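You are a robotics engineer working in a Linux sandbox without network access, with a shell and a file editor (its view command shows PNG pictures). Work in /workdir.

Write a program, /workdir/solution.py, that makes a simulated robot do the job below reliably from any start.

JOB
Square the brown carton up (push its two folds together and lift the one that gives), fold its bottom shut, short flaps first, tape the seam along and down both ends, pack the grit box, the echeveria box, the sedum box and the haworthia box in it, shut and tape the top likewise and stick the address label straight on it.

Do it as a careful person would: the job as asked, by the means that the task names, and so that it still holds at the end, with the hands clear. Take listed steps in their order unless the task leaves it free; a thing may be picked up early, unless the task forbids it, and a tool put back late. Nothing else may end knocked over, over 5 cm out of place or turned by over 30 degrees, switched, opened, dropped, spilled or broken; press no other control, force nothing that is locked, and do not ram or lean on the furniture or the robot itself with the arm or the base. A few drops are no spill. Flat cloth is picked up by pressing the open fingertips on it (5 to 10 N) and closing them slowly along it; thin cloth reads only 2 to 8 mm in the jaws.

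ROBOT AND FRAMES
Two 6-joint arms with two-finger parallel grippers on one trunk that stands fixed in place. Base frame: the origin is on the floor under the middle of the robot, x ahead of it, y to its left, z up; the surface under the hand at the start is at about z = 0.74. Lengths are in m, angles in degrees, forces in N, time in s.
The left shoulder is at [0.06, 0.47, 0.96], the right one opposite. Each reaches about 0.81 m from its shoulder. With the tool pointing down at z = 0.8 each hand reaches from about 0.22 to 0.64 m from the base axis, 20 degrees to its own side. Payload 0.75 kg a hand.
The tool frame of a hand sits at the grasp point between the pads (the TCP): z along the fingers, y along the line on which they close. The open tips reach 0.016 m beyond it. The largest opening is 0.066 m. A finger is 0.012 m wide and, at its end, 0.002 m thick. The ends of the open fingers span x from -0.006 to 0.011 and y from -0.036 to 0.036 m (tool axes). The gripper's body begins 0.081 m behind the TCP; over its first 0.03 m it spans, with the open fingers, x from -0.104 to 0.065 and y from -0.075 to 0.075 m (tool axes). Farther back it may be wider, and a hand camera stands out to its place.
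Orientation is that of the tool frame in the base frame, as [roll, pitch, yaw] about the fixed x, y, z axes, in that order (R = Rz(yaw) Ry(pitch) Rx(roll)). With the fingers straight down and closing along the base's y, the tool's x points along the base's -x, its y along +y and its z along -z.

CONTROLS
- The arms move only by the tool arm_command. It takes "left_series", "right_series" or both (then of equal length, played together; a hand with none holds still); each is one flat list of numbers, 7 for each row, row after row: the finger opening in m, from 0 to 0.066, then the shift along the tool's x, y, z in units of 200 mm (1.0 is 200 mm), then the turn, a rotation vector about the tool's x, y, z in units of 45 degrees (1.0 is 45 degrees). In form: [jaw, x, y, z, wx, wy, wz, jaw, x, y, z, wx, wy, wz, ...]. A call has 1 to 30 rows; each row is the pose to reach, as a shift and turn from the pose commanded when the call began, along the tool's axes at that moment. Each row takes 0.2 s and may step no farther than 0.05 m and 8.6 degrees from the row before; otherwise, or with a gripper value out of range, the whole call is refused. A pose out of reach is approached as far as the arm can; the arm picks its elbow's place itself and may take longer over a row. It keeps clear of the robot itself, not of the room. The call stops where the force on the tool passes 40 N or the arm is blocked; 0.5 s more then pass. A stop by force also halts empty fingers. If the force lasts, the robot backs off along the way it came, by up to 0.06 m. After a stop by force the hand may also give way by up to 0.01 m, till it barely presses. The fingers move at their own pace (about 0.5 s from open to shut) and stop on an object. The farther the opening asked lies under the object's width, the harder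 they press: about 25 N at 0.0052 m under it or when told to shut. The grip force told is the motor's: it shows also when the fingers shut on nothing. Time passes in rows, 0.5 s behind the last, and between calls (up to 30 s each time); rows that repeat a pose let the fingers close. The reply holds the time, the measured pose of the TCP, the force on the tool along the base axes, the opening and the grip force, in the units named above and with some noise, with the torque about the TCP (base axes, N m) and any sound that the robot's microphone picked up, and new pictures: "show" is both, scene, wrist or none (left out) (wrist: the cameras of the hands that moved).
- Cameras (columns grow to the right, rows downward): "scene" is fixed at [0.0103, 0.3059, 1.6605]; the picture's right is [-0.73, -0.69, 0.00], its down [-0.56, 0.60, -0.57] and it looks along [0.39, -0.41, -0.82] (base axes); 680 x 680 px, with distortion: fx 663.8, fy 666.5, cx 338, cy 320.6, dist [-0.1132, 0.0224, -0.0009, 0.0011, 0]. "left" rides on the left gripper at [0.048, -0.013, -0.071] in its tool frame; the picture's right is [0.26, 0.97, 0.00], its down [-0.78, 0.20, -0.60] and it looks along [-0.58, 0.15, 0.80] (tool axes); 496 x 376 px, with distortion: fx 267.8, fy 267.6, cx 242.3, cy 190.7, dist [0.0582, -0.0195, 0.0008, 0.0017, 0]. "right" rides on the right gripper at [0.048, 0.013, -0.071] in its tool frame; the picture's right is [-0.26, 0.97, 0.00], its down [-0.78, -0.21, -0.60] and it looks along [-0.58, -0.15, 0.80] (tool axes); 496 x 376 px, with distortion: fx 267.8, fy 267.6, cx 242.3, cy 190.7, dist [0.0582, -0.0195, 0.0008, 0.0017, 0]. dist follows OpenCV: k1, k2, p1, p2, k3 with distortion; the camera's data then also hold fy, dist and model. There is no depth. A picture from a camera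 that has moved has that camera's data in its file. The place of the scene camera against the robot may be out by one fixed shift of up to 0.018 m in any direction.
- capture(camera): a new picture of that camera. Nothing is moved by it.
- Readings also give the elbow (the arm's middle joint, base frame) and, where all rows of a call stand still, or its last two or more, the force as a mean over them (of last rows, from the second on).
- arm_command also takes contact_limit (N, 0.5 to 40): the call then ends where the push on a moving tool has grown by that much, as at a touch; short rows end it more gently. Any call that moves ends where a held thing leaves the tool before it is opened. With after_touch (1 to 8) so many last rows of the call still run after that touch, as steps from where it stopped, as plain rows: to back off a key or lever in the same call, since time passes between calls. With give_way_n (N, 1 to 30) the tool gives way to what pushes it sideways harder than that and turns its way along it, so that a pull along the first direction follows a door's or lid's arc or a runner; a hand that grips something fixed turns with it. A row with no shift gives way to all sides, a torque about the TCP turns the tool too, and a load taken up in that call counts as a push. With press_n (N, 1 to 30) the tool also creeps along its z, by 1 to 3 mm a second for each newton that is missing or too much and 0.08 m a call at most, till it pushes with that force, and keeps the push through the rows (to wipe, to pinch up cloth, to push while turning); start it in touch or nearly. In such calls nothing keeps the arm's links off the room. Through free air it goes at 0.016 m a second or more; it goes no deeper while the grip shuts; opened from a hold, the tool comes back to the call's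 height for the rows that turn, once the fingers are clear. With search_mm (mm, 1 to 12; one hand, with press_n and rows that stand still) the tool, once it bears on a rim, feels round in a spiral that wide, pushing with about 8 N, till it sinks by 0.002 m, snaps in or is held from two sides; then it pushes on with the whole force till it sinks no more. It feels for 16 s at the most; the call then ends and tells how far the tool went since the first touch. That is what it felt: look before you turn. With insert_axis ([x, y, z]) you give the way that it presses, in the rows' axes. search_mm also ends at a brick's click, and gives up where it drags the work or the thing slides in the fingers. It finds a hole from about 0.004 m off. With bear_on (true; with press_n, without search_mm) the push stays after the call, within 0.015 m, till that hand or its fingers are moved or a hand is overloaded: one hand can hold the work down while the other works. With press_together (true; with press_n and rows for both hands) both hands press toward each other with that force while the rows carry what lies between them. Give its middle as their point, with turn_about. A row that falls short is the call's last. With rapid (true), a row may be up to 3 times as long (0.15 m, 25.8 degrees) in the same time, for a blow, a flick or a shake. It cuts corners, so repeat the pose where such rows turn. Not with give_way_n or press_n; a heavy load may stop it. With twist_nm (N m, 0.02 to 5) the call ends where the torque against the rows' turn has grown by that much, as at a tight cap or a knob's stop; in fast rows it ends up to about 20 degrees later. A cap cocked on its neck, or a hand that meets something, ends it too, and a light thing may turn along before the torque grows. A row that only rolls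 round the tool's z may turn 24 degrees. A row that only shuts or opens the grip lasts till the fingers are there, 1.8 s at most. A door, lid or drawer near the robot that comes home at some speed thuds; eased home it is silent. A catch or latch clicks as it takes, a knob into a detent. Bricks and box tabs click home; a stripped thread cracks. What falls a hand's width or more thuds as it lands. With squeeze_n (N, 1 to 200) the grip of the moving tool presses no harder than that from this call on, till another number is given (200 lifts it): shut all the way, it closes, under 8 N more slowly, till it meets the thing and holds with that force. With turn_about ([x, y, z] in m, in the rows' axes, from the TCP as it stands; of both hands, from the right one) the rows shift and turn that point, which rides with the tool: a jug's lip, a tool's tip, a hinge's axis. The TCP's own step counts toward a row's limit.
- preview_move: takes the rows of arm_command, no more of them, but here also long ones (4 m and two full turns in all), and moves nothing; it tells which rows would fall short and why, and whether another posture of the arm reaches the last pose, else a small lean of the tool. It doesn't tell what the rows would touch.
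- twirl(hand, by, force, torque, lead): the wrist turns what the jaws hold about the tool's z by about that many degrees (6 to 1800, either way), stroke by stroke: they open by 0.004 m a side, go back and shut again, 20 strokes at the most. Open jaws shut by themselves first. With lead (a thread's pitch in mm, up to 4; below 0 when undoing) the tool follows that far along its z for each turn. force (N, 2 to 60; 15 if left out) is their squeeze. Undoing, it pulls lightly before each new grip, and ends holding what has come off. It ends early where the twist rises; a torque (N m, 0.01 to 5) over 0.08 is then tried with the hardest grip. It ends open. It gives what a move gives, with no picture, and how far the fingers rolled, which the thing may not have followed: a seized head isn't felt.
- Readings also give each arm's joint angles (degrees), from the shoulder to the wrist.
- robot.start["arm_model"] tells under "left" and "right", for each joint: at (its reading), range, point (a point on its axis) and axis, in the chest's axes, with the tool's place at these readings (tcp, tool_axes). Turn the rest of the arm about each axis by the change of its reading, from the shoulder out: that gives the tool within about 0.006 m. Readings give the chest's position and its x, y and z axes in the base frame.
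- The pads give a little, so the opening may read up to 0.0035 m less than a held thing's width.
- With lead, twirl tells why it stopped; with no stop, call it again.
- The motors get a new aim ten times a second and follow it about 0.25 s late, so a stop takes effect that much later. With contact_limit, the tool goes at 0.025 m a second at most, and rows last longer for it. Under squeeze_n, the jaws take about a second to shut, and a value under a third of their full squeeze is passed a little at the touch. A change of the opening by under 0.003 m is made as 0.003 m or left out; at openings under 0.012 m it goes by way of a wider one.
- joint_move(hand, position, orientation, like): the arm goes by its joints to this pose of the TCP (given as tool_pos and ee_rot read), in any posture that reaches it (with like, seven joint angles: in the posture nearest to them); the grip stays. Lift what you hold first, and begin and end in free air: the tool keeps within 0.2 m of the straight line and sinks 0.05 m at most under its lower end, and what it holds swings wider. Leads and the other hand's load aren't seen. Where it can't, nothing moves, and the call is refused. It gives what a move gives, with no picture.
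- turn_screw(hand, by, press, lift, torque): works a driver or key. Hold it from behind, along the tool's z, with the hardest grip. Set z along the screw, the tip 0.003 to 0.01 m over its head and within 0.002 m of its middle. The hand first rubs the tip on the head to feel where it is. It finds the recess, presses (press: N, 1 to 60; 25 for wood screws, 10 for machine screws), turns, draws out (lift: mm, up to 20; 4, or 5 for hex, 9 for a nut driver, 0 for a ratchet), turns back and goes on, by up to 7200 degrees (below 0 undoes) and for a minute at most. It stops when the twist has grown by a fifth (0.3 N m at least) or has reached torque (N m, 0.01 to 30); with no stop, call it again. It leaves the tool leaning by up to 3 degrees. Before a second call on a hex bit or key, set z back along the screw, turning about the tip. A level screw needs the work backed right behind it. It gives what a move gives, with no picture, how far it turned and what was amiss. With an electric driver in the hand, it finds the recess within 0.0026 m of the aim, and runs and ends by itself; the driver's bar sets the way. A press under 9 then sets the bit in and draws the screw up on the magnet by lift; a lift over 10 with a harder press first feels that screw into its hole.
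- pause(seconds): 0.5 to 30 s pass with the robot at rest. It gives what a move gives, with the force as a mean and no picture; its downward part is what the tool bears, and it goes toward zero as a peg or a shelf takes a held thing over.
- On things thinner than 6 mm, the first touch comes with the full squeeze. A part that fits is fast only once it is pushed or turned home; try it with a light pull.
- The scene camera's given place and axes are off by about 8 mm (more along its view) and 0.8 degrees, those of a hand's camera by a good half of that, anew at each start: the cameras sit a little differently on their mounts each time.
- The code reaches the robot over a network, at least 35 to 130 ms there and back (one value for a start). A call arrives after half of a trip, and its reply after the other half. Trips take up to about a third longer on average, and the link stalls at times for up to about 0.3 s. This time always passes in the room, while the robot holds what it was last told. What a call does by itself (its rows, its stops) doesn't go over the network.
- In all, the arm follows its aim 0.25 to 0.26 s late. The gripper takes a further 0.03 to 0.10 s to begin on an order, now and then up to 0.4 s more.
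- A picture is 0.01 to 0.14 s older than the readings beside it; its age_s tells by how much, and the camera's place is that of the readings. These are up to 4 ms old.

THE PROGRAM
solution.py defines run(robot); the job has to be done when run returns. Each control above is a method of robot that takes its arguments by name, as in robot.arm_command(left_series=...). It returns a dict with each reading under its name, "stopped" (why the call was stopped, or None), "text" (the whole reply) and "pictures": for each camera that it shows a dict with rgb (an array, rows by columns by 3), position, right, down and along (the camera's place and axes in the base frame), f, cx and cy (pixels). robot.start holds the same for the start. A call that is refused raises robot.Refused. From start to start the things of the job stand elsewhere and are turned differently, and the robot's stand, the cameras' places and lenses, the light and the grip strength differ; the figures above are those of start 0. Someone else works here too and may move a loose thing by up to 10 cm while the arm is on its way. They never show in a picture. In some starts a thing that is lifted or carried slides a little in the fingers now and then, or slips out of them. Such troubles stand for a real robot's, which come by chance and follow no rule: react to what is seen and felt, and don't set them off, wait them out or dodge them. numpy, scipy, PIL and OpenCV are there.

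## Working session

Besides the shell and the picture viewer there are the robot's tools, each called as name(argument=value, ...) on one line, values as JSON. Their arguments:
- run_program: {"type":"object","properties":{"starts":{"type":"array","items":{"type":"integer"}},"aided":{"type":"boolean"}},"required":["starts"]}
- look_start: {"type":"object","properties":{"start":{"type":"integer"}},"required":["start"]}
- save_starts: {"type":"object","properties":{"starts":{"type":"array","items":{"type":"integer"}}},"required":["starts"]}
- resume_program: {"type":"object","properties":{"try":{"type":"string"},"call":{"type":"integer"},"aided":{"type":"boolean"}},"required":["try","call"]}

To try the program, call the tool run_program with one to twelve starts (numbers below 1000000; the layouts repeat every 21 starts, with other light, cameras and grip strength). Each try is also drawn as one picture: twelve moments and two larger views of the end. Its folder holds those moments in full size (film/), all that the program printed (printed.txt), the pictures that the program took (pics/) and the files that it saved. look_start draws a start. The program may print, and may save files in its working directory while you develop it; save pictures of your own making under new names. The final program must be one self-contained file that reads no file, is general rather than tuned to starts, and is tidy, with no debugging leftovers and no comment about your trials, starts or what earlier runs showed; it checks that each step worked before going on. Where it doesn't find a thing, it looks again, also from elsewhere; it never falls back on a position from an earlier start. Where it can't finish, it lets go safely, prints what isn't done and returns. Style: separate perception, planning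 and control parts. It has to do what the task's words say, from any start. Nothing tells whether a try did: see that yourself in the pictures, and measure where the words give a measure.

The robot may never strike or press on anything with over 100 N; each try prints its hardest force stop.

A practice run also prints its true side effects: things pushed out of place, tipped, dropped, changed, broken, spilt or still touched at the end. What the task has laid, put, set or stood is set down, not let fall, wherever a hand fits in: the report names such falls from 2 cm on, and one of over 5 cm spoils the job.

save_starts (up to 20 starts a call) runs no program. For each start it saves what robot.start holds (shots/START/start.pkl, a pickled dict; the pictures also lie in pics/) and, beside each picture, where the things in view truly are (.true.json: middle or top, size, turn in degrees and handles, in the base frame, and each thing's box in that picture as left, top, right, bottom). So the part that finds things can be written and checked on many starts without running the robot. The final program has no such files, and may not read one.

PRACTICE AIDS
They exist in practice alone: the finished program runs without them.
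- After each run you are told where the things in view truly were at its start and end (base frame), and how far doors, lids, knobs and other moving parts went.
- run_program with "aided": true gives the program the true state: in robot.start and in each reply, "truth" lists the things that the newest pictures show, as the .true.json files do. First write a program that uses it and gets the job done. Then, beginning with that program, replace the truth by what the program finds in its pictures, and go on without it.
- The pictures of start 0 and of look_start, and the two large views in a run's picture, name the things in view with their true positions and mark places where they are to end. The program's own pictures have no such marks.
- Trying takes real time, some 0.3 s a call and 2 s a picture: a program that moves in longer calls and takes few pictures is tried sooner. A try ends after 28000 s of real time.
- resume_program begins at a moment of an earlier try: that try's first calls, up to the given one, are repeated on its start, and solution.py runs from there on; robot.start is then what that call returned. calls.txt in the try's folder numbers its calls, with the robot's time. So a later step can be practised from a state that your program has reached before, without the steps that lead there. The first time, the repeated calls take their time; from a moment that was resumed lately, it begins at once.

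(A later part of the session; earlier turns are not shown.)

View /workdir/runs/075_start19/film.png

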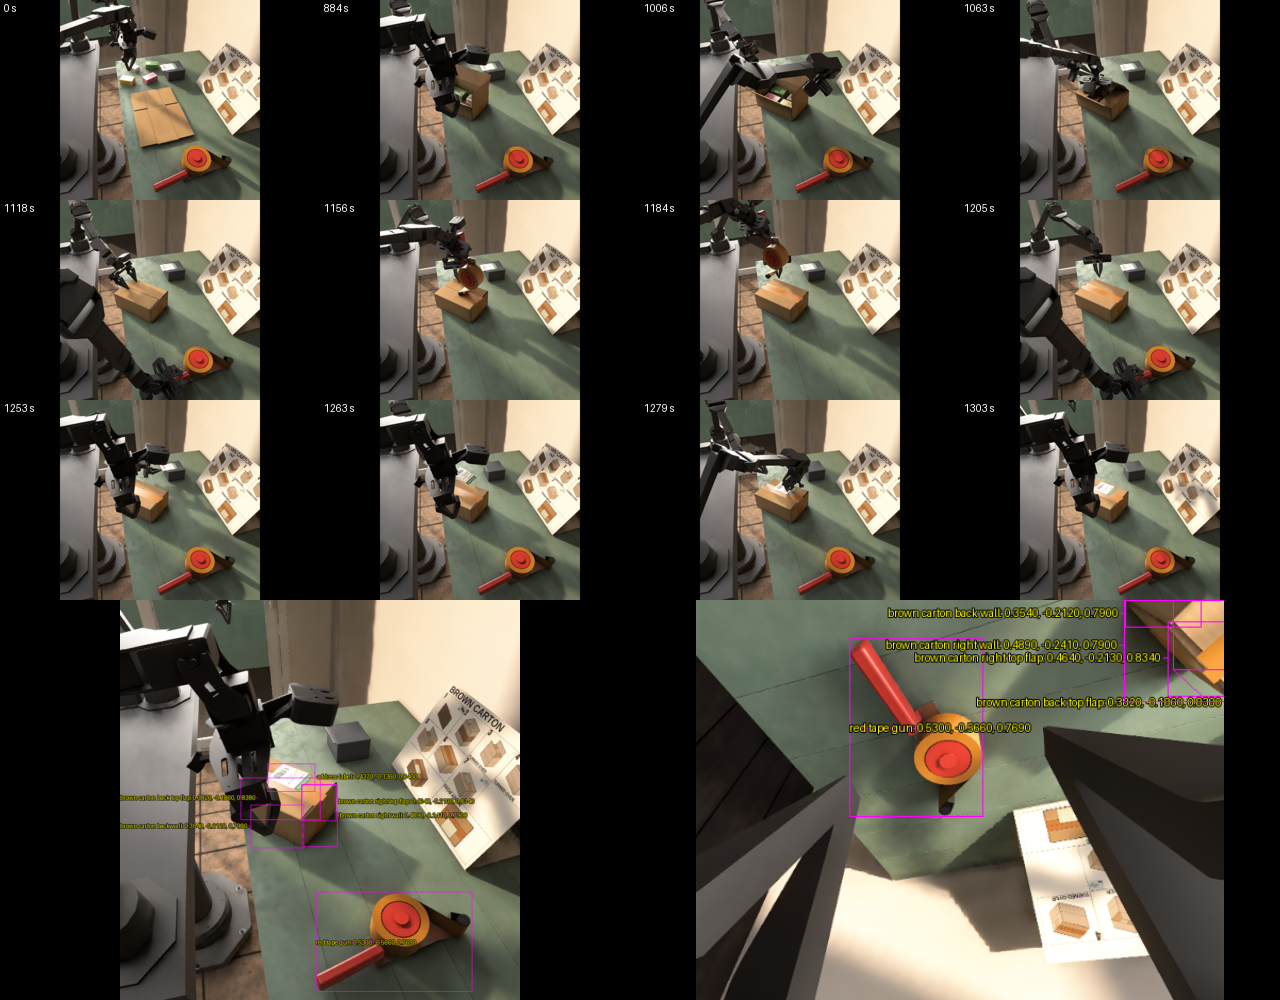

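run_program(starts=[1,4,7,3,8,9,10,11,12,13], aided=true)

```text
start 1: the program ran to its end; ended at 1309 s after 1028 calls; force stops 0; side effects: none; picture: runs/076_start1/film.png
truly, at the start (base frame, m): brown carton middle [0.404, -0.047, 0.742], turned -82.0 degrees; grit box middle [0.575, 0.207, 0.756], turned -11.0 degrees; brown carton inside top [0.362, -0.053, 0.818], turned -82.0 degrees; echeveria box middle [0.364, 0.138, 0.76], turned 8.0 degrees; sedum box middle [0.445, 0.259, 0.76], turned -9.0 degrees; haworthia box middle [0.516, 0.12, 0.76], turned -7.0 degrees; address label middle [0.642, 0.065, 0.815], turned -70.0 degrees; brown carton front bottom flap middle [0.319, -0.059, 0.742], turned to 0.0 degrees (shut 90.0, open 0.0); brown carton left bottom flap middle [0.317, -0.024, 0.748], turned to 0.0 degrees (shut 90.0, open 0.0); brown carton left wall middle [0.399, -0.012, 0.748], turned to 2.0 degrees (shut 90.0, open 0.0); brown carton back bottom flap middle [0.34, -0.207, 0.751], turned to 0.0 degrees (shut 90.0, open 0.0); brown carton back wall middle [0.425, -0.195, 0.751], turned to 178.0 degrees (shut 90.0, open 0.0); brown carton right bottom flap middle [0.349, -0.242, 0.744], turned to -0.0 degrees (shut 90.0, open 0.0); brown carton right wall middle [0.43, -0.23, 0.744], turned to 2.0 degrees (shut 90.0, open 0.0); brown carton left top flap middle [0.481, 0.0, 0.748], turned to 0.0 degrees (shut 90.0, open 0.0); brown carton front top flap middle [0.489, -0.034, 0.742], turned to 0.0 degrees (shut 90.0, open 0.0)
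truly, at the end (base frame, m): brown carton middle [0.451, -0.104, 0.79], turned -46.0 degrees; address label middle [0.642, 0.065, 0.815], turned -70.0 degrees; brown carton right top flap middle [0.448, -0.211, 0.834], turned to 90.0 degrees (shut 90.0, open 0.0); brown carton back top flap middle [0.37, -0.186, 0.838], turned to 90.3 degrees (shut 90.0, open 0.0); brown carton back wall middle [0.343, -0.212, 0.79], turned to 90.7 degrees (shut 90.0, open 0.0); brown carton right wall middle [0.475, -0.238, 0.79], turned to 89.3 degrees (shut 90.0, open 0.0); red tape gun middle [0.583, -0.495, 0.769], turned 3.0 degrees
truly, parts that move: brown carton front bottom flap turns from 90 (shut) to 0 (open) degrees: 0 at the start, -1.2 to 90.3 on the way, 90 at the end; brown carton left bottom flap turns from 90 (shut) to 0 (open) degrees: 0 at the start, 0 to 130 on the way, 89.7 at the end; brown carton left wall turns from 90 (shut) to 0 (open) degrees: 2 at the start, 2 to 135 on the way, 89.3 at the end; brown carton back bottom flap turns from 90 (shut) to 0 (open) degrees: 0 at the start, -2.3 to 90.3 on the way, 90 at the end; brown carton back wall turns from 90 (shut) to 0 (open) degrees: 178 at the start, 45 to 178 on the way, 90.7 at the end; brown carton right bottom flap turns from 90 (shut) to 0 (open) degrees: -0 at the start, -0 to 126.4 on the way, 89.7 at the end; brown carton right wall turns from 90 (shut) to 0 (open) degrees: 2 at the start, 2 to 135 on the way, 89.3 at the end; brown carton left top flap turns from 90 (shut) to 0 (open) degrees: 0 at the start, 0 to 112.8 on the way, 90 at the end
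947 Could not stick the label on: the left arm cannot follow its way from [0.55 0.03 0.85].
973 Could not stick the label on: the left arm cannot follow its way from [0.54 0.03 0.85].
999 Could not stick the label on: the left arm cannot follow its way from [0.55 0.03 0.85].
1025 Could not stick the label on: the left arm cannot follow its way from [0.55 0.03 0.85].
1028 GAVE UP at step 14
1028 end at call 1028 real 1531 s

start 4: the program ran to its end; ended at 1530 s after 1188 calls; force stops 0; side effects: none; picture: runs/076_start4/film.png
truly, at the start (base frame, m): grit box middle [0.435, 0.209, 0.756], turned -75.0 degrees; brown carton inside top [0.468, -0.146, 0.818], turned -107.0 degrees; echeveria box middle [0.396, 0.076, 0.76], turned -23.0 degrees; sedum box middle [0.498, 0.057, 0.76], turned 88.0 degrees; haworthia box middle [0.548, 0.278, 0.76], turned 41.0 degrees; address label middle [0.611, 0.143, 0.815], turned -92.0 degrees; brown carton front bottom flap middle [0.425, -0.133, 0.742], turned to 0.0 degrees (shut 90.0, open 0.0); brown carton left bottom flap middle [0.439, -0.101, 0.748], turned to 0.0 degrees (shut 90.0, open 0.0); brown carton back bottom flap middle [0.382, -0.277, 0.751], turned to 0.0 degrees (shut 90.0, open 0.0); brown carton right bottom flap middle [0.376, -0.311, 0.744], turned to -0.0 degrees (shut 90.0, open 0.0); brown carton left wall middle [0.518, -0.124, 0.748], turned to 2.0 degrees (shut 90.0, open 0.0); brown carton back wall middle [0.465, -0.301, 0.751], turned to 178.0 degrees (shut 90.0, open 0.0); brown carton right wall middle [0.455, -0.335, 0.744], turned to 2.0 degrees (shut 90.0, open 0.0); brown carton left top flap middle [0.597, -0.148, 0.748], turned to 0.0 degrees (shut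 90.0, open 0.0); brown carton front top flap middle [0.591, -0.183, 0.742], turned to 0.0 degrees (shut 90.0, open 0.0); brown carton back top flap middle [0.548, -0.326, 0.751], turned to 0.0 degrees (shut 90.0, open 0.0)
truly, at the end (base frame, m): brown carton middle [0.467, -0.1, 0.79], turned -46.0 degrees; address label middle [0.436, -0.128, 0.84], turned -137.0 degrees; brown carton right top flap middle [0.462, -0.204, 0.834], turned to 90.0 degrees (shut 90.0, open 0.0); red tape gun middle [0.563, -0.533, 0.769], turned -2.0 degrees; brown carton back top flap middle [0.381, -0.177, 0.838], turned to 90.2 degrees (shut 90.0, open 0.0); brown carton back wall middle [0.353, -0.203, 0.79], turned to 88.7 degrees (shut 90.0, open 0.0); brown carton right wall middle [0.487, -0.232, 0.79], turned to 91.3 degrees (shut 90.0, open 0.0)
truly, parts that move: brown carton front bottom flap turns from 90 (shut) to 0 (open) degrees: 0 at the start, -2.3 to 90.3 on the way, 90 at the end; brown carton left bottom flap turns from 90 (shut) to 0 (open) degrees: 0 at the start, 0 to 133.4 on the way, 89.7 at the end; brown carton back bottom flap turns from 90 (shut) to 0 (open) degrees: 0 at the start, -2.2 to 90.3 on the way, 90 at the end; brown carton right bottom flap turns from 90 (shut) to 0 (open) degrees: -0 at the start, -0 to 125.9 on the way, 89.7 at the end; brown carton left wall turns from 90 (shut) to 0 (open) degrees: 2 at the start, 2 to 135 on the way, 91.3 at the end; brown carton back wall turns from 90 (shut) to 0 (open) degrees: 178 at the start, 45 to 178 on the way, 88.7 at the end; brown carton right wall turns from 90 (shut) to 0 (open) degrees: 2 at the start, 2 to 135 on the way, 91.3 at the end; brown carton left top flap turns from 90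 (shut) to 0 (open) degrees: 0 at the start, 0 to 124.6 on the way, 90 at the end
871 Could not shut and tape the top: a move was stopped: stopped in row 8 (right hand): the held thing left the tool; the commanded pose is now the measured one.
877 While backing out, the tape gun has left the hand.
937 Could not shut and tape the top: the right arm cannot reach [ 0.661 -0.392  0.951].
1187 ALL DONE
1187 end at call 1187 real 1729 s

start 7: the program ran to its end; ended at 1242 s after 951 calls; force stops 0; side effects: none; picture: runs/076_start7/film.png
truly, at the start (base frame, m): brown carton middle [0.496, -0.142, 0.742], turned -78.0 degrees; grit box middle [0.356, 0.29, 0.756], turned -163.0 degrees; brown carton inside top [0.455, -0.151, 0.818], turned -78.0 degrees; echeveria box middle [0.535, 0.042, 0.76], turned -109.0 degrees; sedum box middle [0.389, 0.097, 0.76], turned -68.0 degrees; haworthia box middle [0.464, 0.235, 0.76], turned 21.0 degrees; address label middle [0.627, 0.104, 0.815], turned -83.0 degrees; brown carton left bottom flap middle [0.408, -0.125, 0.748], turned to 0.0 degrees (shut 90.0, open 0.0); brown carton front bottom flap middle [0.411, -0.16, 0.742], turned to 0.0 degrees (shut 90.0, open 0.0); brown carton left wall middle [0.488, -0.107, 0.748], turned to 2.0 degrees (shut 90.0, open 0.0); label feeder middle [0.659, 0.108, 0.777], turned -83.0 degrees; brown carton left top flap middle [0.569, -0.09, 0.748], turned to 0.0 degrees (shut 90.0, open 0.0); brown carton back bottom flap middle [0.444, -0.307, 0.751], turned to 0.0 degrees (shut 90.0, open 0.0); brown carton front top flap middle [0.58, -0.123, 0.742], turned to 0.0 degrees (shut 90.0, open 0.0)
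truly, at the end (base frame, m): brown carton middle [0.458, -0.119, 0.79], turned -46.0 degrees; address label middle [0.427, -0.147, 0.84], turned -136.0 degrees; brown carton right top flap middle [0.453, -0.222, 0.834], turned to 90.0 degrees (shut 90.0, open 0.0); brown carton back top flap middle [0.371, -0.195, 0.838], turned to 90.2 degrees (shut 90.0, open 0.0); red tape gun middle [0.56, -0.478, 0.769], turned 12.0 degrees; brown carton back wall middle [0.344, -0.222, 0.79], turned to 87.7 degrees (shut 90.0, open 0.0); brown carton right wall middle [0.479, -0.251, 0.79], turned to 92.3 degrees (shut 90.0, open 0.0); brown carton front top flap middle [0.431, -0.146, 0.838], turned to 90.3 degrees (shut 90.0, open 0.0)
truly, parts that move: brown carton left bottom flap turns from 90 (shut) to 0 (open) degrees: 0 at the start, 0 to 134.4 on the way, 89.7 at the end; brown carton front bottom flap turns from 90 (shut) to 0 (open) degrees: 0 at the start, -2.7 to 90.3 on the way, 90 at the end; brown carton left wall turns from 90 (shut) to 0 (open) degrees: 2 at the start, 2 to 135 on the way, 92.3 at the end; brown carton left top flap turns from 90 (shut) to 0 (open) degrees: 0 at the start, 0 to 115.6 on the way, 90 at the end; brown carton back bottom flap turns from 90 (shut) to 0 (open) degrees: 0 at the start, -2.2 to 90.3 on the way, 90 at the end; brown carton front top flap turns from 90 (shut) to 0 (open) degrees: 0 at the start, -38.9 to 90.3 on the way, 90.3 at the end; brown carton right bottom flap turns from 90 (shut) to 0 (open) degrees: -0 at the start, -0 to 130 on the way, 89.7 at the end; brown carton back wall turns from 90 (shut) to 0 (open) degrees: 178 at the start, 45 to 178 on the way, 87.7 at the end
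951 ALL DONE
951 end at call 951 real 1469 s

start 3: the program did not end by itself; ended at 145 s after 137 calls; force stops 0; side effects: none; picture: runs/076_start3/film.png
truly, at the start (base frame, m): brown carton middle [0.447, -0.096, 0.742], turned -65.0 degrees; grit box middle [0.429, 0.358, 0.756], turned 17.0 degrees; brown carton inside top [0.409, -0.114, 0.818], turned -65.0 degrees; echeveria box middle [0.357, 0.162, 0.76], turned -179.0 degrees; sedum box middle [0.387, 0.26, 0.76], turned -179.0 degrees; haworthia box middle [0.491, 0.144, 0.76], turned -26.0 degrees; address label middle [0.607, 0.055, 0.815], turned -91.0 degrees; brown carton left bottom flap middle [0.357, -0.099, 0.748], turned to 0.0 degrees (shut 90.0, open 0.0); brown carton left wall middle [0.432, -0.064, 0.748], turned to 2.0 degrees (shut 90.0, open 0.0); brown carton front bottom flap middle [0.369, -0.133, 0.742], turned to 0.0 degrees (shut 90.0, open 0.0); brown carton left top flap middle [0.506, -0.029, 0.748], turned to 0.0 degrees (shut 90.0, open 0.0); brown carton front top flap middle [0.525, -0.059, 0.742], turned to 0.0 degrees (shut 90.0, open 0.0); brown carton back bottom flap middle [0.433, -0.268, 0.751], turned to 0.0 degrees (shut 90.0, open 0.0); brown carton back wall middle [0.511, -0.231, 0.751], turned to 178.0 degrees (shut 90.0, open 0.0); brown carton back top flap middle [0.589, -0.194, 0.751], turned to 0.0 degrees (shut 90.0, open 0.0); label feeder middle [0.64, 0.055, 0.777], turned -91.0 degrees
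truly, at the end (base frame, m): brown carton middle [0.447, -0.096, 0.742], turned -65.0 degrees; grit box middle [0.429, 0.358, 0.756], turned 17.0 degrees; brown carton inside top [0.409, -0.114, 0.818], turned -65.0 degrees; echeveria box middle [0.357, 0.162, 0.76], turned -179.0 degrees; sedum box middle [0.387, 0.26, 0.76], turned -179.0 degrees; haworthia box middle [0.491, 0.144, 0.76], turned -26.0 degrees; address label middle [0.607, 0.055, 0.815], turned -91.0 degrees; red tape gun middle [0.502, -0.48, 0.769], turned 35.0 degrees; brown carton back bottom flap middle [0.433, -0.268, 0.751], turned to 0.0 degrees (shut 90.0, open 0.0)
truly, parts that move: brown carton left bottom flap turns from 90 (shut) to 0 (open) degrees: 0 at the start, 0 to 0 on the way, 0 at the end; brown carton left wall turns from 90 (shut) to 0 (open) degrees: 2 at the start, 2 to 2 on the way, 2 at the end; brown carton front bottom flap turns from 90 (shut) to 0 (open) degrees: 0 at the start, 0 to 0 on the way, 0 at the end; brown carton left top flap turns from 90 (shut) to 0 (open) degrees: 0 at the start, 0 to 0 on the way, 0 at the end; brown carton front top flap turns from 90 (shut) to 0 (open) degrees: 0 at the start, 0 to 0 on the way, 0 at the end; brown carton back bottom flap turns from 90 (shut) to 0 (open) degrees: 0 at the start, 0 to 0 on the way, 0 at the end; brown carton back wall turns from 90 (shut) to 0 (open) degrees: 178 at the start, 178 to 178 on the way, 178 at the end; brown carton back top flap turns from 90 (shut) to 0 (open) degrees: 0 at the start, 0 to 0 on the way, 0 at the end

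start 8: the program ran to its end; ended at 1482 s after 1123 calls; force stops 0; side effects: none; picture: runs/076_start8/film.png
truly, at the start (base frame, m): brown carton middle [0.48, -0.105, 0.742], turned -90.0 degrees; grit box middle [0.548, 0.219, 0.756], turned 83.0 degrees; brown carton inside top [0.438, -0.105, 0.818], turned -90.0 degrees; echeveria box middle [0.349, 0.087, 0.76], turned -48.0 degrees; sedum box middle [0.379, 0.201, 0.76], turned -173.0 degrees; haworthia box middle [0.478, 0.089, 0.76], turned -103.0 degrees; address label middle [0.628, 0.12, 0.815], turned -90.0 degrees; brown carton left bottom flap middle [0.398, -0.07, 0.748], turned to 0.0 degrees (shut 90.0, open 0.0); brown carton front bottom flap middle [0.394, -0.105, 0.742], turned to 0.0 degrees (shut 90.0, open 0.0); brown carton back bottom flap middle [0.394, -0.255, 0.751], turned to 0.0 degrees (shut 90.0, open 0.0); brown carton left wall middle [0.48, -0.07, 0.748], turned to 2.0 degrees (shut 90.0, open 0.0); brown carton right bottom flap middle [0.397, -0.29, 0.744], turned to -0.0 degrees (shut 90.0, open 0.0); brown carton back wall middle [0.48, -0.255, 0.751], turned to 178.0 degrees (shut 90.0, open 0.0); brown carton right wall middle [0.48, -0.29, 0.744], turned to 2.0 degrees (shut 90.0, open 0.0); brown carton left top flap middle [0.562, -0.07, 0.748], turned to 0.0 degrees (shut 90.0, open 0.0); brown carton front top flap middle [0.566, -0.105, 0.742], turned to 0.0 degrees (shut 90.0, open 0.0)
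truly, at the end (base frame, m): brown carton middle [0.469, -0.11, 0.79], turned -46.0 degrees; address label middle [0.438, -0.136, 0.84], turned -136.0 degrees; red tape gun middle [0.533, -0.512, 0.769], turned 10.0 degrees; brown carton right top flap middle [0.464, -0.213, 0.834], turned to 90.0 degrees (shut 90.0, open 0.0); brown carton back top flap middle [0.382, -0.187, 0.838], turned to 90.2 degrees (shut 90.0, open 0.0); brown carton back wall middle [0.355, -0.213, 0.79], turned to 88.0 degrees (shut 90.0, open 0.0); brown carton right wall middle [0.49, -0.242, 0.79], turned to 92.0 degrees (shut 90.0, open 0.0)
truly, parts that move: brown carton left bottom flap turns from 90 (shut) to 0 (open) degrees: 0 at the start, 0 to 131.7 on the way, 89.7 at the end; brown carton front bottom flap turns from 90 (shut) to 0 (open) degrees: 0 at the start, -0.7 to 90.3 on the way, 90 at the end; brown carton back bottom flap turns from 90 (shut) to 0 (open) degrees: 0 at the start, -1.1 to 90.3 on the way, 90 at the end; brown carton left wall turns from 90 (shut) to 0 (open) degrees: 2 at the start, 2 to 135 on the way, 92 at the end; brown carton right bottom flap turns from 90 (shut) to 0 (open) degrees: -0 at the start, -0.1 to 130.4 on the way, 89.7 at the end; brown carton back wall turns from 90 (shut) to 0 (open) degrees: 178 at the start, 45 to 178 on the way, 88 at the end; brown carton right wall turns from 90 (shut) to 0 (open) degrees: 2 at the start, 2 to 135 on the way, 92 at the end; brown carton left top flap turns from 90 (shut) to 0 (open) degrees: 0 at the start, 0 to 114.3 on the way, 90 at the end
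1043 Could not shut and tape the top: the tape does not run down the left end.
1123 ALL DONE
1123 end at call 1123 real 1695 s

start 9: the program ran to its end; ended at 1329 s after 1014 calls; force stops 0; side effects: none; picture: runs/076_start9/film.png
truly, at the start (base frame, m): brown carton middle [0.516, -0.14, 0.742], turned -85.0 degrees; grit box middle [0.593, 0.194, 0.756], turned 179.0 degrees; brown carton inside top [0.474, -0.144, 0.818], turned -85.0 degrees; echeveria box middle [0.419, 0.085, 0.76], turned 107.0 degrees; sedum box middle [0.444, 0.263, 0.76], turned 156.0 degrees; haworthia box middle [0.52, 0.103, 0.76], turned 40.0 degrees; address label middle [0.623, 0.072, 0.815], turned -100.0 degrees; brown carton back bottom flap middle [0.443, -0.297, 0.751], turned to 0.0 degrees (shut 90.0, open 0.0); brown carton front bottom flap middle [0.43, -0.148, 0.742], turned to 0.0 degrees (shut 90.0, open 0.0); brown carton left bottom flap middle [0.431, -0.112, 0.748], turned to 0.0 degrees (shut 90.0, open 0.0); brown carton back wall middle [0.529, -0.289, 0.751], turned to 178.0 degrees (shut 90.0, open 0.0); brown carton left wall middle [0.513, -0.105, 0.748], turned to 2.0 degrees (shut 90.0, open 0.0); brown carton back top flap middle [0.615, -0.282, 0.751], turned to 0.0 degrees (shut 90.0, open 0.0); brown carton front top flap middle [0.602, -0.133, 0.742], turned to 0.0 degrees (shut 90.0, open 0.0); brown carton left top flap middle [0.595, -0.098, 0.748], turned to 0.0 degrees (shut 90.0, open 0.0); label feeder middle [0.655, 0.066, 0.777], turned -100.0 degrees
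truly, at the end (base frame, m): brown carton middle [0.454, -0.107, 0.79], turned -48.0 degrees; address label middle [0.421, -0.135, 0.84], turned -140.0 degrees; red tape gun middle [0.522, -0.516, 0.769], turned 5.0 degrees; brown carton right top flap middle [0.446, -0.214, 0.834], turned to 90.0 degrees (shut 90.0, open 0.0); brown carton back top flap middle [0.368, -0.185, 0.838], turned to 90.2 degrees (shut 90.0, open 0.0); brown carton right wall middle [0.472, -0.242, 0.79], turned to 89.8 degrees (shut 90.0, open 0.0); brown carton back wall middle [0.34, -0.21, 0.79], turned to 90.2 degrees (shut 90.0, open 0.0); brown carton front top flap middle [0.426, -0.133, 0.838], turned to 90.3 degrees (shut 90.0, open 0.0)
truly, parts that move: brown carton back bottom flap turns from 90 (shut) to 0 (open) degrees: 0 at the start, -1.3 to 90.3 on the way, 90 at the end; brown carton front bottom flap turns from 90 (shut) to 0 (open) degrees: 0 at the start, -0.9 to 90.3 on the way, 90 at the end; brown carton left bottom flap turns from 90 (shut) to 0 (open) degrees: 0 at the start, 0 to 130.7 on the way, 89.7 at the end; brown carton back wall turns from 90 (shut) to 0 (open) degrees: 178 at the start, 45 to 178 on the way, 90.2 at the end; brown carton left wall turns from 90 (shut) to 0 (open) degrees: 2 at the start, 2 to 135 on the way, 89.8 at the end; brown carton back top flap turns from 90 (shut) to 0 (open) degrees: 0 at the start, -68.7 to 90.3 on the way, 90.2 at the end; brown carton front top flap turns from 90 (shut) to 0 (open) degrees: 0 at the start, -57.7 to 90.3 on the way, 90.3 at the end; brown carton left top flap turns from 90 (shut) to 0 (open) degrees: 0 at the start, 0 to 114.8 on the way, 90 at the end
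1014 ALL DONE
1014 end at call 1014 real 1591 s

start 10: the program ran to its end; ended at 1274 s after 1112 calls; force stops 0; side effects: none; picture: runs/076_start10/film.png
truly, at the start (base frame, m): brown carton middle [0.44, -0.105, 0.742], turned -76.0 degrees; grit box middle [0.581, 0.243, 0.756], turned -111.0 degrees; brown carton inside top [0.399, -0.115, 0.818], turned -76.0 degrees; echeveria box middle [0.383, 0.095, 0.76], turned -169.0 degrees; sedum box middle [0.444, 0.252, 0.76], turned 82.0 degrees; haworthia box middle [0.525, 0.133, 0.76], turned 48.0 degrees; address label middle [0.667, 0.105, 0.815], turned -87.0 degrees; brown carton left bottom flap middle [0.352, -0.091, 0.748], turned to 0.0 degrees (shut 90.0, open 0.0); brown carton front bottom flap middle [0.356, -0.126, 0.742], turned to 0.0 degrees (shut 90.0, open 0.0); brown carton left wall middle [0.432, -0.071, 0.748], turned to 2.0 degrees (shut 90.0, open 0.0); brown carton left top flap middle [0.512, -0.051, 0.748], turned to 0.0 degrees (shut 90.0, open 0.0); brown carton back bottom flap middle [0.392, -0.271, 0.751], turned to 0.0 degrees (shut 90.0, open 0.0); brown carton front top flap middle [0.524, -0.084, 0.742], turned to 0.0 degrees (shut 90.0, open 0.0); brown carton back wall middle [0.476, -0.25, 0.751], turned to 178.0 degrees (shut 90.0, open 0.0); brown carton right bottom flap middle [0.405, -0.304, 0.744], turned to -0.0 degrees (shut 90.0, open 0.0); brown carton right wall middle [0.485, -0.285, 0.744], turned to 2.0 degrees (shut 90.0, open 0.0)
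truly, at the end (base frame, m): brown carton middle [0.457, -0.1, 0.79], turned -48.0 degrees; grit box middle [0.463, -0.165, 0.763], turned 130.0 degrees; echeveria box middle [0.389, -0.087, 0.767], turned -52.0 degrees; sedum box middle [0.417, -0.204, 0.767], turned -48.0 degrees; haworthia box middle [0.403, 0.352, 0.76], turned 45.0 degrees; address label middle [0.667, 0.105, 0.815], turned -87.0 degrees; brown carton back top flap middle [0.319, -0.214, 0.867], turned to -41.2 degrees (shut 90.0, open 0.0); brown carton right top flap middle [0.472, -0.233, 0.872], turned to -0.0 degrees (shut 90.0, open 0.0); brown carton right wall middle [0.472, -0.233, 0.79], turned to 92.4 degrees (shut 90.0, open 0.0); brown carton back wall middle [0.338, -0.198, 0.79], turned to 87.6 degrees (shut 90.0, open 0.0); red tape gun middle [0.606, -0.532, 0.769], turned 1.0 degrees
truly, parts that move: brown carton left bottom flap turns from 90 (shut) to 0 (open) degrees: 0 at the start, 0 to 133.8 on the way, 89.9 at the end; brown carton front bottom flap turns from 90 (shut) to 0 (open) degrees: 0 at the start, -0.9 to 90.3 on the way, 90.2 at the end; brown carton left wall turns from 90 (shut) to 0 (open) degrees: 2 at the start, 2 to 135 on the way, 92.4 at the end; brown carton left top flap turns from 90 (shut) to 0 (open) degrees: 0 at the start, 0 to 0 on the way, 0 at the end; brown carton back bottom flap turns from 90 (shut) to 0 (open) degrees: 0 at the start, -2.6 to 90.3 on the way, 90.2 at the end; brown carton front top flap turns from 90 (shut) to 0 (open) degrees: 0 at the start, -60.9 to 2.8 on the way, -33.6 at the end; brown carton back wall turns from 90 (shut) to 0 (open) degrees: 178 at the start, 45 to 178 on the way, 87.6 at the end; brown carton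 right bottom flap turns from 90 (shut) to 0 (open) degrees: -0 at the start, -0 to 133.8 on the way, 89.8 at the end
770 Could not pack the sedum box: the sedum cannot be found.
884 Could not pack the sedum box: the sedum cannot be found.
998 Could not pack the sedum box: the sedum cannot be found.
1112 Could not pack the sedum box: the sedum cannot be found.
1112 GAVE UP at step 9
1112 end at call 1112 real 1337 s

start 11: the program ran to its end; ended at 1260 s after 1102 calls; force stops 0; side effects: none; picture: runs/076_start11/film.png
truly, at the start (base frame, m): brown carton middle [0.413, -0.126, 0.742], turned -96.0 degrees; grit box middle [0.463, 0.155, 0.756], turned 92.0 degrees; brown carton inside top [0.371, -0.122, 0.818], turned -96.0 degrees; echeveria box middle [0.351, 0.087, 0.76], turned -63.0 degrees; sedum box middle [0.385, 0.266, 0.76], turned -77.0 degrees; haworthia box middle [0.485, 0.033, 0.76], turned 178.0 degrees; address label middle [0.562, 0.193, 0.815], turned -103.0 degrees; brown carton left bottom flap middle [0.335, -0.083, 0.748], turned to 0.0 degrees (shut 90.0, open 0.0); brown carton front bottom flap middle [0.327, -0.118, 0.742], turned to 0.0 degrees (shut 90.0, open 0.0); brown carton left wall middle [0.417, -0.091, 0.748], turned to 2.0 degrees (shut 90.0, open 0.0); brown carton back bottom flap middle [0.313, -0.267, 0.751], turned to 0.0 degrees (shut 90.0, open 0.0); brown carton back wall middle [0.399, -0.276, 0.751], turned to 178.0 degrees (shut 90.0, open 0.0); brown carton right bottom flap middle [0.313, -0.302, 0.744], turned to -0.0 degrees (shut 90.0, open 0.0); brown carton left top flap middle [0.499, -0.099, 0.748], turned to 0.0 degrees (shut 90.0, open 0.0); brown carton front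 top flap middle [0.499, -0.135, 0.742], turned to 0.0 degrees (shut 90.0, open 0.0); brown carton right wall middle [0.395, -0.311, 0.744], turned to 2.0 degrees (shut 90.0, open 0.0)
truly, at the end (base frame, m): brown carton middle [0.46, -0.106, 0.79], turned -46.0 degrees; grit box middle [0.465, -0.164, 0.763], turned -45.0 degrees; echeveria box middle [0.388, -0.089, 0.767], turned -51.0 degrees; sedum box middle [0.42, -0.208, 0.767], turned -45.0 degrees; haworthia box middle [0.345, 0.371, 0.76], turned -151.0 degrees; address label middle [0.562, 0.193, 0.815], turned -103.0 degrees; brown carton back top flap middle [0.326, -0.224, 0.866], turned to -42.0 degrees (shut 90.0, open 0.0); red tape gun middle [0.461, -0.553, 0.769], turned 36.0 degrees; brown carton right top flap middle [0.479, -0.237, 0.872], turned to -0.0 degrees (shut 90.0, open 0.0); brown carton back wall middle [0.344, -0.207, 0.79], turned to 87.6 degrees (shut 90.0, open 0.0); brown carton right wall middle [0.479, -0.237, 0.79], turned to 92.4 degrees (shut 90.0, open 0.0)
truly, parts that move: brown carton left bottom flap turns from 90 (shut) to 0 (open) degrees: 0 at the start, 0 to 135 on the way, 89.9 at the end; brown carton front bottom flap turns from 90 (shut) to 0 (open) degrees: 0 at the start, -1 to 90.3 on the way, 90.2 at the end; brown carton left wall turns from 90 (shut) to 0 (open) degrees: 2 at the start, 2 to 135 on the way, 92.4 at the end; brown carton back bottom flap turns from 90 (shut) to 0 (open) degrees: 0 at the start, -3.7 to 90.3 on the way, 90.2 at the end; brown carton back wall turns from 90 (shut) to 0 (open) degrees: 178 at the start, 45 to 178 on the way, 87.6 at the end; brown carton right bottom flap turns from 90 (shut) to 0 (open) degrees: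 -0 at the start, -0 to 130 on the way, 89.9 at the end; brown carton left top flap turns from 90 (shut) to 0 (open) degrees: 0 at the start, 0 to 0 on the way, 0 at the end; brown carton front top flap turns from 90 (shut) to 0 (open) degrees: 0 at the start, -41.5 to 4.1 on the way, -21.5 at the end
766 Could not pack the sedum box: the sedum cannot be found.
878 Could not pack the sedum box: the sedum cannot be found.
990 Could not pack the sedum box: the sedum cannot be found.
1102 Could not pack the sedum box: the sedum cannot be found.
1102 GAVE UP at step 9
1102 end at call 1102 real 1339 s

start 12: the program ran to its end; ended at 2076 s after 1766 calls; force stops 0; side effects: none; picture: runs/076_start12/film.png
truly, at the start (base frame, m): brown carton middle [0.49, -0.172, 0.742], turned -99.0 degrees; grit box middle [0.367, 0.151, 0.756], turned -27.0 degrees; brown carton inside top [0.449, -0.165, 0.818], turned -99.0 degrees; echeveria box middle [0.391, 0.046, 0.76], turned 121.0 degrees; sedum box middle [0.481, 0.239, 0.76], turned -19.0 degrees; haworthia box middle [0.533, 0.013, 0.76], turned 23.0 degrees; address label middle [0.629, 0.142, 0.815], turned -68.0 degrees; brown carton left bottom flap middle [0.415, -0.123, 0.748], turned to 0.0 degrees (shut 90.0, open 0.0); brown carton front bottom flap middle [0.405, -0.157, 0.742], turned to 0.0 degrees (shut 90.0, open 0.0); brown carton back bottom flap middle [0.381, -0.305, 0.751], turned to 0.0 degrees (shut 90.0, open 0.0); brown carton left wall middle [0.496, -0.137, 0.748], turned to 2.0 degrees (shut 90.0, open 0.0); brown carton right bottom flap middle [0.379, -0.341, 0.744], turned to -0.0 degrees (shut 90.0, open 0.0); label feeder middle [0.66, 0.155, 0.777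], turned -68.0 degrees; brown carton back wall middle [0.466, -0.319, 0.751], turned to 178.0 degrees (shut 90.0, open 0.0); brown carton left top flap middle [0.578, -0.15, 0.748], turned to 0.0 degrees (shut 90.0, open 0.0)
truly, at the end (base frame, m): brown carton middle [0.459, -0.104, 0.79], turned -50.0 degrees; address label middle [0.425, -0.128, 0.84], turned -141.0 degrees; brown carton right top flap middle [0.447, -0.207, 0.834], turned to 90.0 degrees (shut 90.0, open 0.0); brown carton back top flap middle [0.367, -0.174, 0.838], turned to 90.2 degrees (shut 90.0, open 0.0); brown carton right wall middle [0.47, -0.237, 0.79], turned to 92.2 degrees (shut 90.0, open 0.0); brown carton back wall middle [0.338, -0.198, 0.79], turned to 87.8 degrees (shut 90.0, open 0.0); red tape gun middle [0.602, -0.591, 0.769], turned 17.0 degrees
truly, parts that move: brown carton left bottom flap turns from 90 (shut) to 0 (open) degrees: 0 at the start, 0 to 137 on the way, 89.7 at the end; brown carton front bottom flap turns from 90 (shut) to 0 (open) degrees: 0 at the start, -0.4 to 90.3 on the way, 90 at the end; brown carton back bottom flap turns from 90 (shut) to 0 (open) degrees: 0 at the start, -3.1 to 90.3 on the way, 90 at the end; brown carton left wall turns from 90 (shut) to 0 (open) degrees: 2 at the start, 2 to 135 on the way, 92.2 at the end; brown carton right bottom flap turns from 90 (shut) to 0 (open) degrees: -0 at the start, -0 to 131.9 on the way, 89.7 at the end; brown carton back wall turns from 90 (shut) to 0 (open) degrees: 178 at the start, 45 to 178 on the way, 87.8 at the end; brown carton left top flap turns from 90 (shut) to 0 (open) degrees: 0 at the start, 0 to 123.1 on the way, 90 at the end; brown carton right wall turns from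 90 (shut) to 0 (open) degrees: 2 at the start, 2 to 135 on the way, 92.2 at the end
831 Could not pack the echeveria box: the echeveria box could not be packed.
1034 Could not pack the echeveria box: the echeveria box could not be packed.
1250 Could not pack the echeveria box: the echeveria box could not be packed.
1766 ALL DONE
1766 end at call 1766 real 2237 s

start 13: the program did not end by itself; ended at 145 s after 138 calls; force stops 0; side effects: none; picture: runs/076_start13/film.png
truly, at the start (base frame, m): brown carton middle [0.43, -0.155, 0.742], turned -90.0 degrees; grit box middle [0.615, -0.047, 0.756], turned 151.0 degrees; brown carton inside top [0.388, -0.155, 0.818], turned -90.0 degrees; echeveria box middle [0.28, 0.183, 0.76], turned 100.0 degrees; sedum box middle [0.469, 0.041, 0.76], turned 115.0 degrees; haworthia box middle [0.427, 0.211, 0.76], turned -160.0 degrees; address label middle [0.578, 0.07, 0.815], turned -90.0 degrees; brown carton left bottom flap middle [0.348, -0.12, 0.748], turned to 0.0 degrees (shut 90.0, open 0.0); brown carton front bottom flap middle [0.344, -0.155, 0.742], turned to 0.0 degrees (shut 90.0, open 0.0); brown carton left wall middle [0.43, -0.12, 0.748], turned to 2.0 degrees (shut 90.0, open 0.0); brown carton left top flap middle [0.512, -0.12, 0.748], turned to 0.0 degrees (shut 90.0, open 0.0); brown carton back bottom flap middle [0.344, -0.305, 0.751], turned to 0.0 degrees (shut 90.0, open 0.0); brown carton front top flap middle [0.516, -0.155, 0.742], turned to 0.0 degrees (shut 90.0, open 0.0); brown carton back wall middle [0.43, -0.305, 0.751], turned to 178.0 degrees (shut 90.0, open 0.0); brown carton right bottom flap middle [0.347, -0.34, 0.744], turned to -0.0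 degrees (shut 90.0, open 0.0); brown carton right wall middle [0.43, -0.34, 0.744], turned to 2.0 degrees (shut 90.0, open 0.0)
truly, at the end (base frame, m): grit box middle [0.615, -0.047, 0.756], turned 151.0 degrees; brown carton inside top [0.388, -0.155, 0.818], turned -90.0 degrees; echeveria box middle [0.28, 0.183, 0.76], turned 100.0 degrees; sedum box middle [0.469, 0.041, 0.76], turned 115.0 degrees; haworthia box middle [0.427, 0.211, 0.76], turned -160.0 degrees; address label middle [0.578, 0.07, 0.815], turned -90.0 degrees; red tape gun middle [0.469, -0.556, 0.769], turned 10.0 degrees; brown carton right wall middle [0.43, -0.34, 0.744], turned to 2.0 degrees (shut 90.0, open 0.0); brown carton back bottom flap middle [0.344, -0.305, 0.751], turned to 0.0 degrees (shut 90.0, open 0.0); brown carton back wall middle [0.43, -0.305, 0.751], turned to 178.0 degrees (shut 90.0, open 0.0); brown carton right top flap middle [0.512, -0.34, 0.744], turned to -0.0 degrees (shut 90.0, open 0.0); brown carton back top flap middle [0.516, -0.305, 0.751], turned to 0.0 degrees (shut 90.0, open 0.0)
truly, parts that move: brown carton left bottom flap turns from 90 (shut) to 0 (open) degrees: 0 at the start, 0 to 0 on the way, 0 at the end; brown carton front bottom flap turns from 90 (shut) to 0 (open) degrees: 0 at the start, 0 to 0 on the way, 0 at the end; brown carton left wall turns from 90 (shut) to 0 (open) degrees: 2 at the start, 2 to 2 on the way, 2 at the end; brown carton left top flap turns from 90 (shut) to 0 (open) degrees: 0 at the start, 0 to 0 on the way, 0 at the end; brown carton back bottom flap turns from 90 (shut) to 0 (open) degrees: 0 at the start, 0 to 0 on the way, 0 at the end; brown carton front top flap turns from 90 (shut) to 0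 (open) degrees: 0 at the start, 0 to 0 on the way, 0 at the end; brown carton back wall turns from 90 (shut) to 0 (open) degrees: 178 at the start, 178 to 178 on the way, 178 at the end; brown carton right bottom flap turns from 90 (shut) to 0 (open) degrees: -0 at the start, -0 to -0 on the way, -0 at the end
```

```bash
cd /workdir; for s in 3 13; do echo "--- $s"; tail -5 runs/076_start$s/log.txt | cut -c1-200; cat runs/076_start$s/printed.txt | tail -5; tail -3 runs/076_start$s/calls.txt | cut -c1-200; done; dmesg 2>/dev/null | tail -5; df -h /workdir | tail -1; du -sh runs
```

```text
--- 3
0 == 0 find the things t=0
137    see flat find survey 26 [478 -160] -63.8 sure 2.18 
137    see gun find survey 26 [502 -476] 36.0 sure 1.47 err [0 5] 1
137    find_label [604 60] -90.4 sure 1.75 true [[0.607, 0.055, 0.815], -91.0] 19.2s
137    see label find survey 26 [604 60] -90.4 sure 1.75 err [-3 5] 1
135 143.9 s joint_move
136 145.0 s pause
137 145.1 s capture
--- 13
138    see gun find survey 26 [466 -560] 10.0 sure 1.63 err [-3 -4] 0
138    find_label [580 66] -90.0 sure 1.64 true [[0.578, 0.07, 0.815], -90.0] 65.4s
138    see label find survey 26 [580 66] -90.0 sure 1.64 err [2 -4] -0
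138    see haworthia find survey 26 [431 208] 19.1 sure 1.84 err [4 -3] -1
138    see sedum find survey 26 [472 36] 114.0 sure 1.95 err [3 -5] -1
136 144.1 s joint_move
137 145.1 s pause
138 145.2 s capture
/dev/vda        252G  7.1G   75G   9% /
5.6G	runs
```

```bash
cd /workdir && cat src/2a_camera.py
```

```text
# ----------------------------------------------------------------------------
# Perception: cameras and self-calibration
# ----------------------------------------------------------------------------

TABLE_COLOUR = vec(-0.09, -0.2)


class View:
    """One undistorted picture; `p` and `R` hold its calibrated place, `free` its usable pixels."""

    def __init__(self, name, picture, joints=None):
        self.name, self.joints = name, joints
        u, _, vt = np.linalg.svd(np.array([picture[k] for k in ("right", "down", "along")], float))
        self.told = np.array(picture["position"], float), u @ vt
        self.p, self.R = self.told
        self.K = np.array([[picture["f"], 0, picture["cx"]],
                           [0, picture.get("fy", picture["f"]), picture["cy"]], [0, 0, 1.0]])
        rgb, lens = np.asarray(picture["rgb"]), np.array(picture.get("dist", [0] * 5), float)
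        self.rgb = cv2.undistort(rgb, self.K, lens)
        filled = cv2.undistort(np.full(rgb.shape[:2], 255, np.uint8), self.K, lens)
        self.free = cv2.erode(filled, np.ones((5, 5)), borderValue=0) == 255
        self.cast, self.maps = np.zeros(2), {}

    def project(self, points):
        image = (points - self.p) @ (self.K @ self.R).T
        return np.clip(image[..., :2] / np.maximum(image[..., 2:], 1e-4), -3e4, 3e4)

    def bearings(self, pixels):
        """Unit rays in the camera's axes."""
        return unit(np.c_[pixels, np.ones(len(pixels))] @ np.linalg.inv(self.K).T)

    def sample(self, image, points):
        """The image's values where the points show; NaN where they are hidden or outside."""
        pixels = self.project(points).astype(np.float32).reshape(-1, 2)
        rows = np.resize(pixels, (len(pixels) // 4096 + 1, min(len(pixels), 4096), 2))
        values = cv2.remap(image, rows, None, cv2.INTER_LINEAR, borderValue=(math.nan,) * 4)
        return values.reshape(-1, *image.shape[2:])[:len(pixels)].reshape(
            points.shape[:-1] + image.shape[2:])

    def without(self, hidden):
        """A copy in which these pixels count as hidden."""
        view = copy.copy(self)
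        view.free, view.maps = self.free & ~hidden, {}
        view.colours = np.where(view.free[..., None], self.colours, np.float32("nan"))
        return view

    def tints(self):
        """The logarithms of red to green, of blue to green, and of the brightness."""
        red, green, blue = cv2.split(cv2.log(cv2.GaussianBlur(np.float32(self.rgb), (0, 0), 0.8) + 12))
        tints = cv2.merge([red - green, blue - green, (red + green + blue) / 3])
        tints[~self.free] = math.nan
        return tints

    @cached_property
    def colours(self):
        return self.tints() - np.float32([*self.cast, 0])


class Calibration:
    """The offsets of the joint readings and of the cameras' mounts, and the cameras' casts.

    The offsets are found by a bundle adjustment over features that several pictures share.
    """
    SLOTS = {"left": slice(6, 12), "right": slice(18, 24), "scene": slice(24, 30)}
    JOINTS = {"left": slice(0, 6), "right": slice(12, 18)}
    SPREAD = np.r_[np.tile([1.0, 0.3, 0.3, 3, 3, 3, 0.004, 0.004, 0.004, 0.25, 0.25, 0.25], 2),
                   [0.012] * 3, [0.8] * 3]

    def __init__(self):
        self.x = np.zeros(30)
        self.covariance = np.diag(self.SPREAD ** 2)
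        self.casts = dict.fromkeys(self.SLOTS, np.zeros(2))

    def offsets(self, hand):
        return self.x[self.JOINTS[hand]]

    def place(self, view):
        """Give the view its true place and cast; returns how the place varies with the unknowns."""
        view.cast = self.casts[view.name]
        p, R = view.told
        axes = np.eye(3)
        slope = np.zeros((6, 30))
        if view.name != "scene":
            q = view.joints + self.offsets(view.name)
            tcp_told, axes_told = forward(view.name, view.joints)[:2]
            tcp, axes = forward(view.name, q)[:2]
            change = axes @ axes_told.T
            p, R = tcp + change @ (p - tcp_told), R @ change.T
            directions, points = joint_axes(view.name, q)
            slope[:, self.JOINTS[view.name]] = np.radians(
                np.c_[np.cross(directions, p - points), directions].T)
        mount = self.x[self.SLOTS[view.name]]
        view.p, view.R = p + axes @ mount[:3], R @ turned(axes @ mount[3:]).T
        slope[:, self.SLOTS[view.name]] = np.kron(np.diag([1, math.radians(1)]), axes)
        return slope

    def balance(self, views):
        """Find each camera's colour cast from how the table looks in it."""
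        spots = grid_points(np.arange(0.35, 0.7, 0.01), np.arange(-0.6, 0.36, 0.01), [TABLE])
        for name in self.casts:
            casts = np.vstack([view.sample(view.tints(), spots) for view in views if view.name == name])
            casts = casts[casts[:, 2] > 3.6, :2] - TABLE_COLOUR
            for reach in (0.2, 0.12, 0.07):
                near = casts[np.linalg.norm(casts - self.casts[name], axis=1) < reach]
                if len(near) > 100:
                    self.casts[name] = np.median(near, 0)
        for view in views:
            self.place(view)

    def solve(self, views):
        """False if the views share too few features."""
        marks = [find_features(view) for view in views]
        pairs = {(a, b): match_features(marks[a][1], marks[b][1])
                 for a in range(len(views)) for b in range(a)}
        for tolerance in (0.06, 0.01, 0.003):
            for view in views:
                self.place(view)
            tracks = link_features(views, marks, pairs, tolerance)
            if len(tracks) < 30:
                return False
            self.adjust(views, marks, tracks, coarse=tolerance > 0.005)
        return True

    def adjust(self, views, marks, tracks, coarse):
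        seen_by = np.array([v for track in tracks for v, _ in track])
        point_of = np.array([k for k, track in enumerate(tracks) for _ in track])
        bearings = np.array([marks[v][0][i] for track in tracks for v, i in track])
        across = unit(np.cross(bearings, [0, 1, 0]))
        focal = np.array([views[v].K[0, 0] for v in seen_by])
        gauge = np.stack([across, np.cross(bearings, across)], 1) * focal[:, None, None]

        def per_point(values):
            total = np.zeros((len(tracks),) + values.shape[1:])
            np.add.at(total, point_of, values)
            return total

        points = None
        for step in range(14):
            slopes = np.array([self.place(view) for view in views])[seen_by]
            origins = np.array([view.p for view in views])[seen_by]
            planes = gauge @ np.array([view.R for view in views])[seen_by]
            if points is None:
                normal = planes.transpose(0, 2, 1) @ planes
                points = np.linalg.solve(per_point(normal) + np.eye(3),
                                         per_point(normal @ origins[..., None]))[..., 0]
            rays = points[point_of] - origins
            depth = np.linalg.norm(rays, axis=1)[:, None, None]
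            rays = unit(rays)[:, None, :]
            error = (planes * rays).sum(2, keepdims=True)
            miss = np.linalg.norm(error[..., 0], axis=1)
            weight = 1 / (1 + (miss / max(0.8, 30 * coarse * 0.6 ** step)) ** 2)[:, None, None]
            by_point = (planes - error * rays) / depth
            by_unknown = np.concatenate([-by_point, np.cross(planes, rays)], 2) @ slopes
            wp, wu = ((j * weight).transpose(0, 2, 1) for j in (by_point, by_unknown))
            soft = np.linalg.inv(per_point(wp @ by_point) + 100 * np.eye(3))
            link, pull = per_point(wu @ by_point), per_point(wp @ error)
            self.covariance = np.linalg.inv(
                (wu @ by_unknown).sum(0) - (link @ soft @ link.transpose(0, 2, 1)).sum(0)
                + np.diag(self.SPREAD ** -2))
            change = -self.covariance @ (((wu @ error).sum(0) - (link @ soft @ pull).sum(0))[:, 0]
                                         + self.x / self.SPREAD ** 2)
            self.x = self.x + change
            points = points - (soft @ (pull + link.transpose(0, 2, 1) @ change[:, None]))[..., 0]
        for view in views:
            self.place(view)


def find_features(view):
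    """Bearings and descriptors of the picture's SIFT features."""
    sift = cv2.SIFT_create(contrastThreshold=0.015, enable_precise_upscale=True)
    keys, looks = sift.detectAndCompute(cv2.cvtColor(view.rgb, cv2.COLOR_RGB2GRAY),
                                        view.free.astype(np.uint8))
    if len(keys) < 2:
        return np.zeros((0, 3)), np.zeros((0, 128))
    return (view.bearings(np.array([key.pt for key in keys])),
            np.sqrt(looks / (looks.sum(1, keepdims=True) + 1e-9)))


def match_features(a, b):
    if min(len(a), len(b)) < 2:
        return np.zeros(0, int), np.zeros(0, int)
    likeness = a @ b.T
    mine, best = np.arange(len(a)), likeness.argmax(1)
    apart = np.sqrt(np.maximum(2 - 2 * np.partition(likeness, -2, axis=1)[:, -2:], 0))
    good = (likeness.argmax(0)[best] == mine) & (apart[:, 1] < 0.8 * apart[:, 0])
    return mine[good], best[good]


def link_features(views, marks, pairs, tolerance):
    """Chain the matches whose rays meet in the room into tracks of (view, feature)."""
    parent = {}

    def root(key):
        while parent.setdefault(key, key) != key:
            key = parent[key]
        return key

    for (a, b), (i, j) in pairs.items():
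        ray_a, ray_b = marks[a][0][i] @ views[a].R, marks[b][0][j] @ views[b].R
        base = views[b].p - views[a].p
        c = (ray_a * ray_b).sum(1)
        s = (ray_a @ base - c * (ray_b @ base)) / np.maximum(1 - c * c, 1e-9)
        t = s * c - ray_b @ base
        gap = np.linalg.norm(ray_a * s[:, None] - base - ray_b * t[:, None], axis=1)
        good = (np.minimum(s, t) > 0.08) & (np.maximum(s, t) < 2) & (gap < tolerance * (s + t))
        i, j = i[good], j[good]
        if tolerance > 0.02 and len(i) >= 10:
            flat = [m[:, :2] / m[:, 2:] for m in (marks[a][0][i], marks[b][0][j])]
            fits = cv2.findEssentialMat(*flat, np.eye(3), cv2.RANSAC, 0.999, 0.004)[1]
            fits = np.zeros(len(i), bool) if fits is None else fits.ravel() > 0
            i, j = i[fits], j[fits]
        if len(i) >= (10 if tolerance > 0.02 else 4):
            for x, y in zip(i, j):
                parent[root((a, x))] = root((b, y))
    tracks = {}
    for key in list(parent):
        tracks.setdefault(root(key), []).append(key)
    return [t for t in tracks.values() if len({v for v, _ in t}) > 0.8 * len(t)]
```

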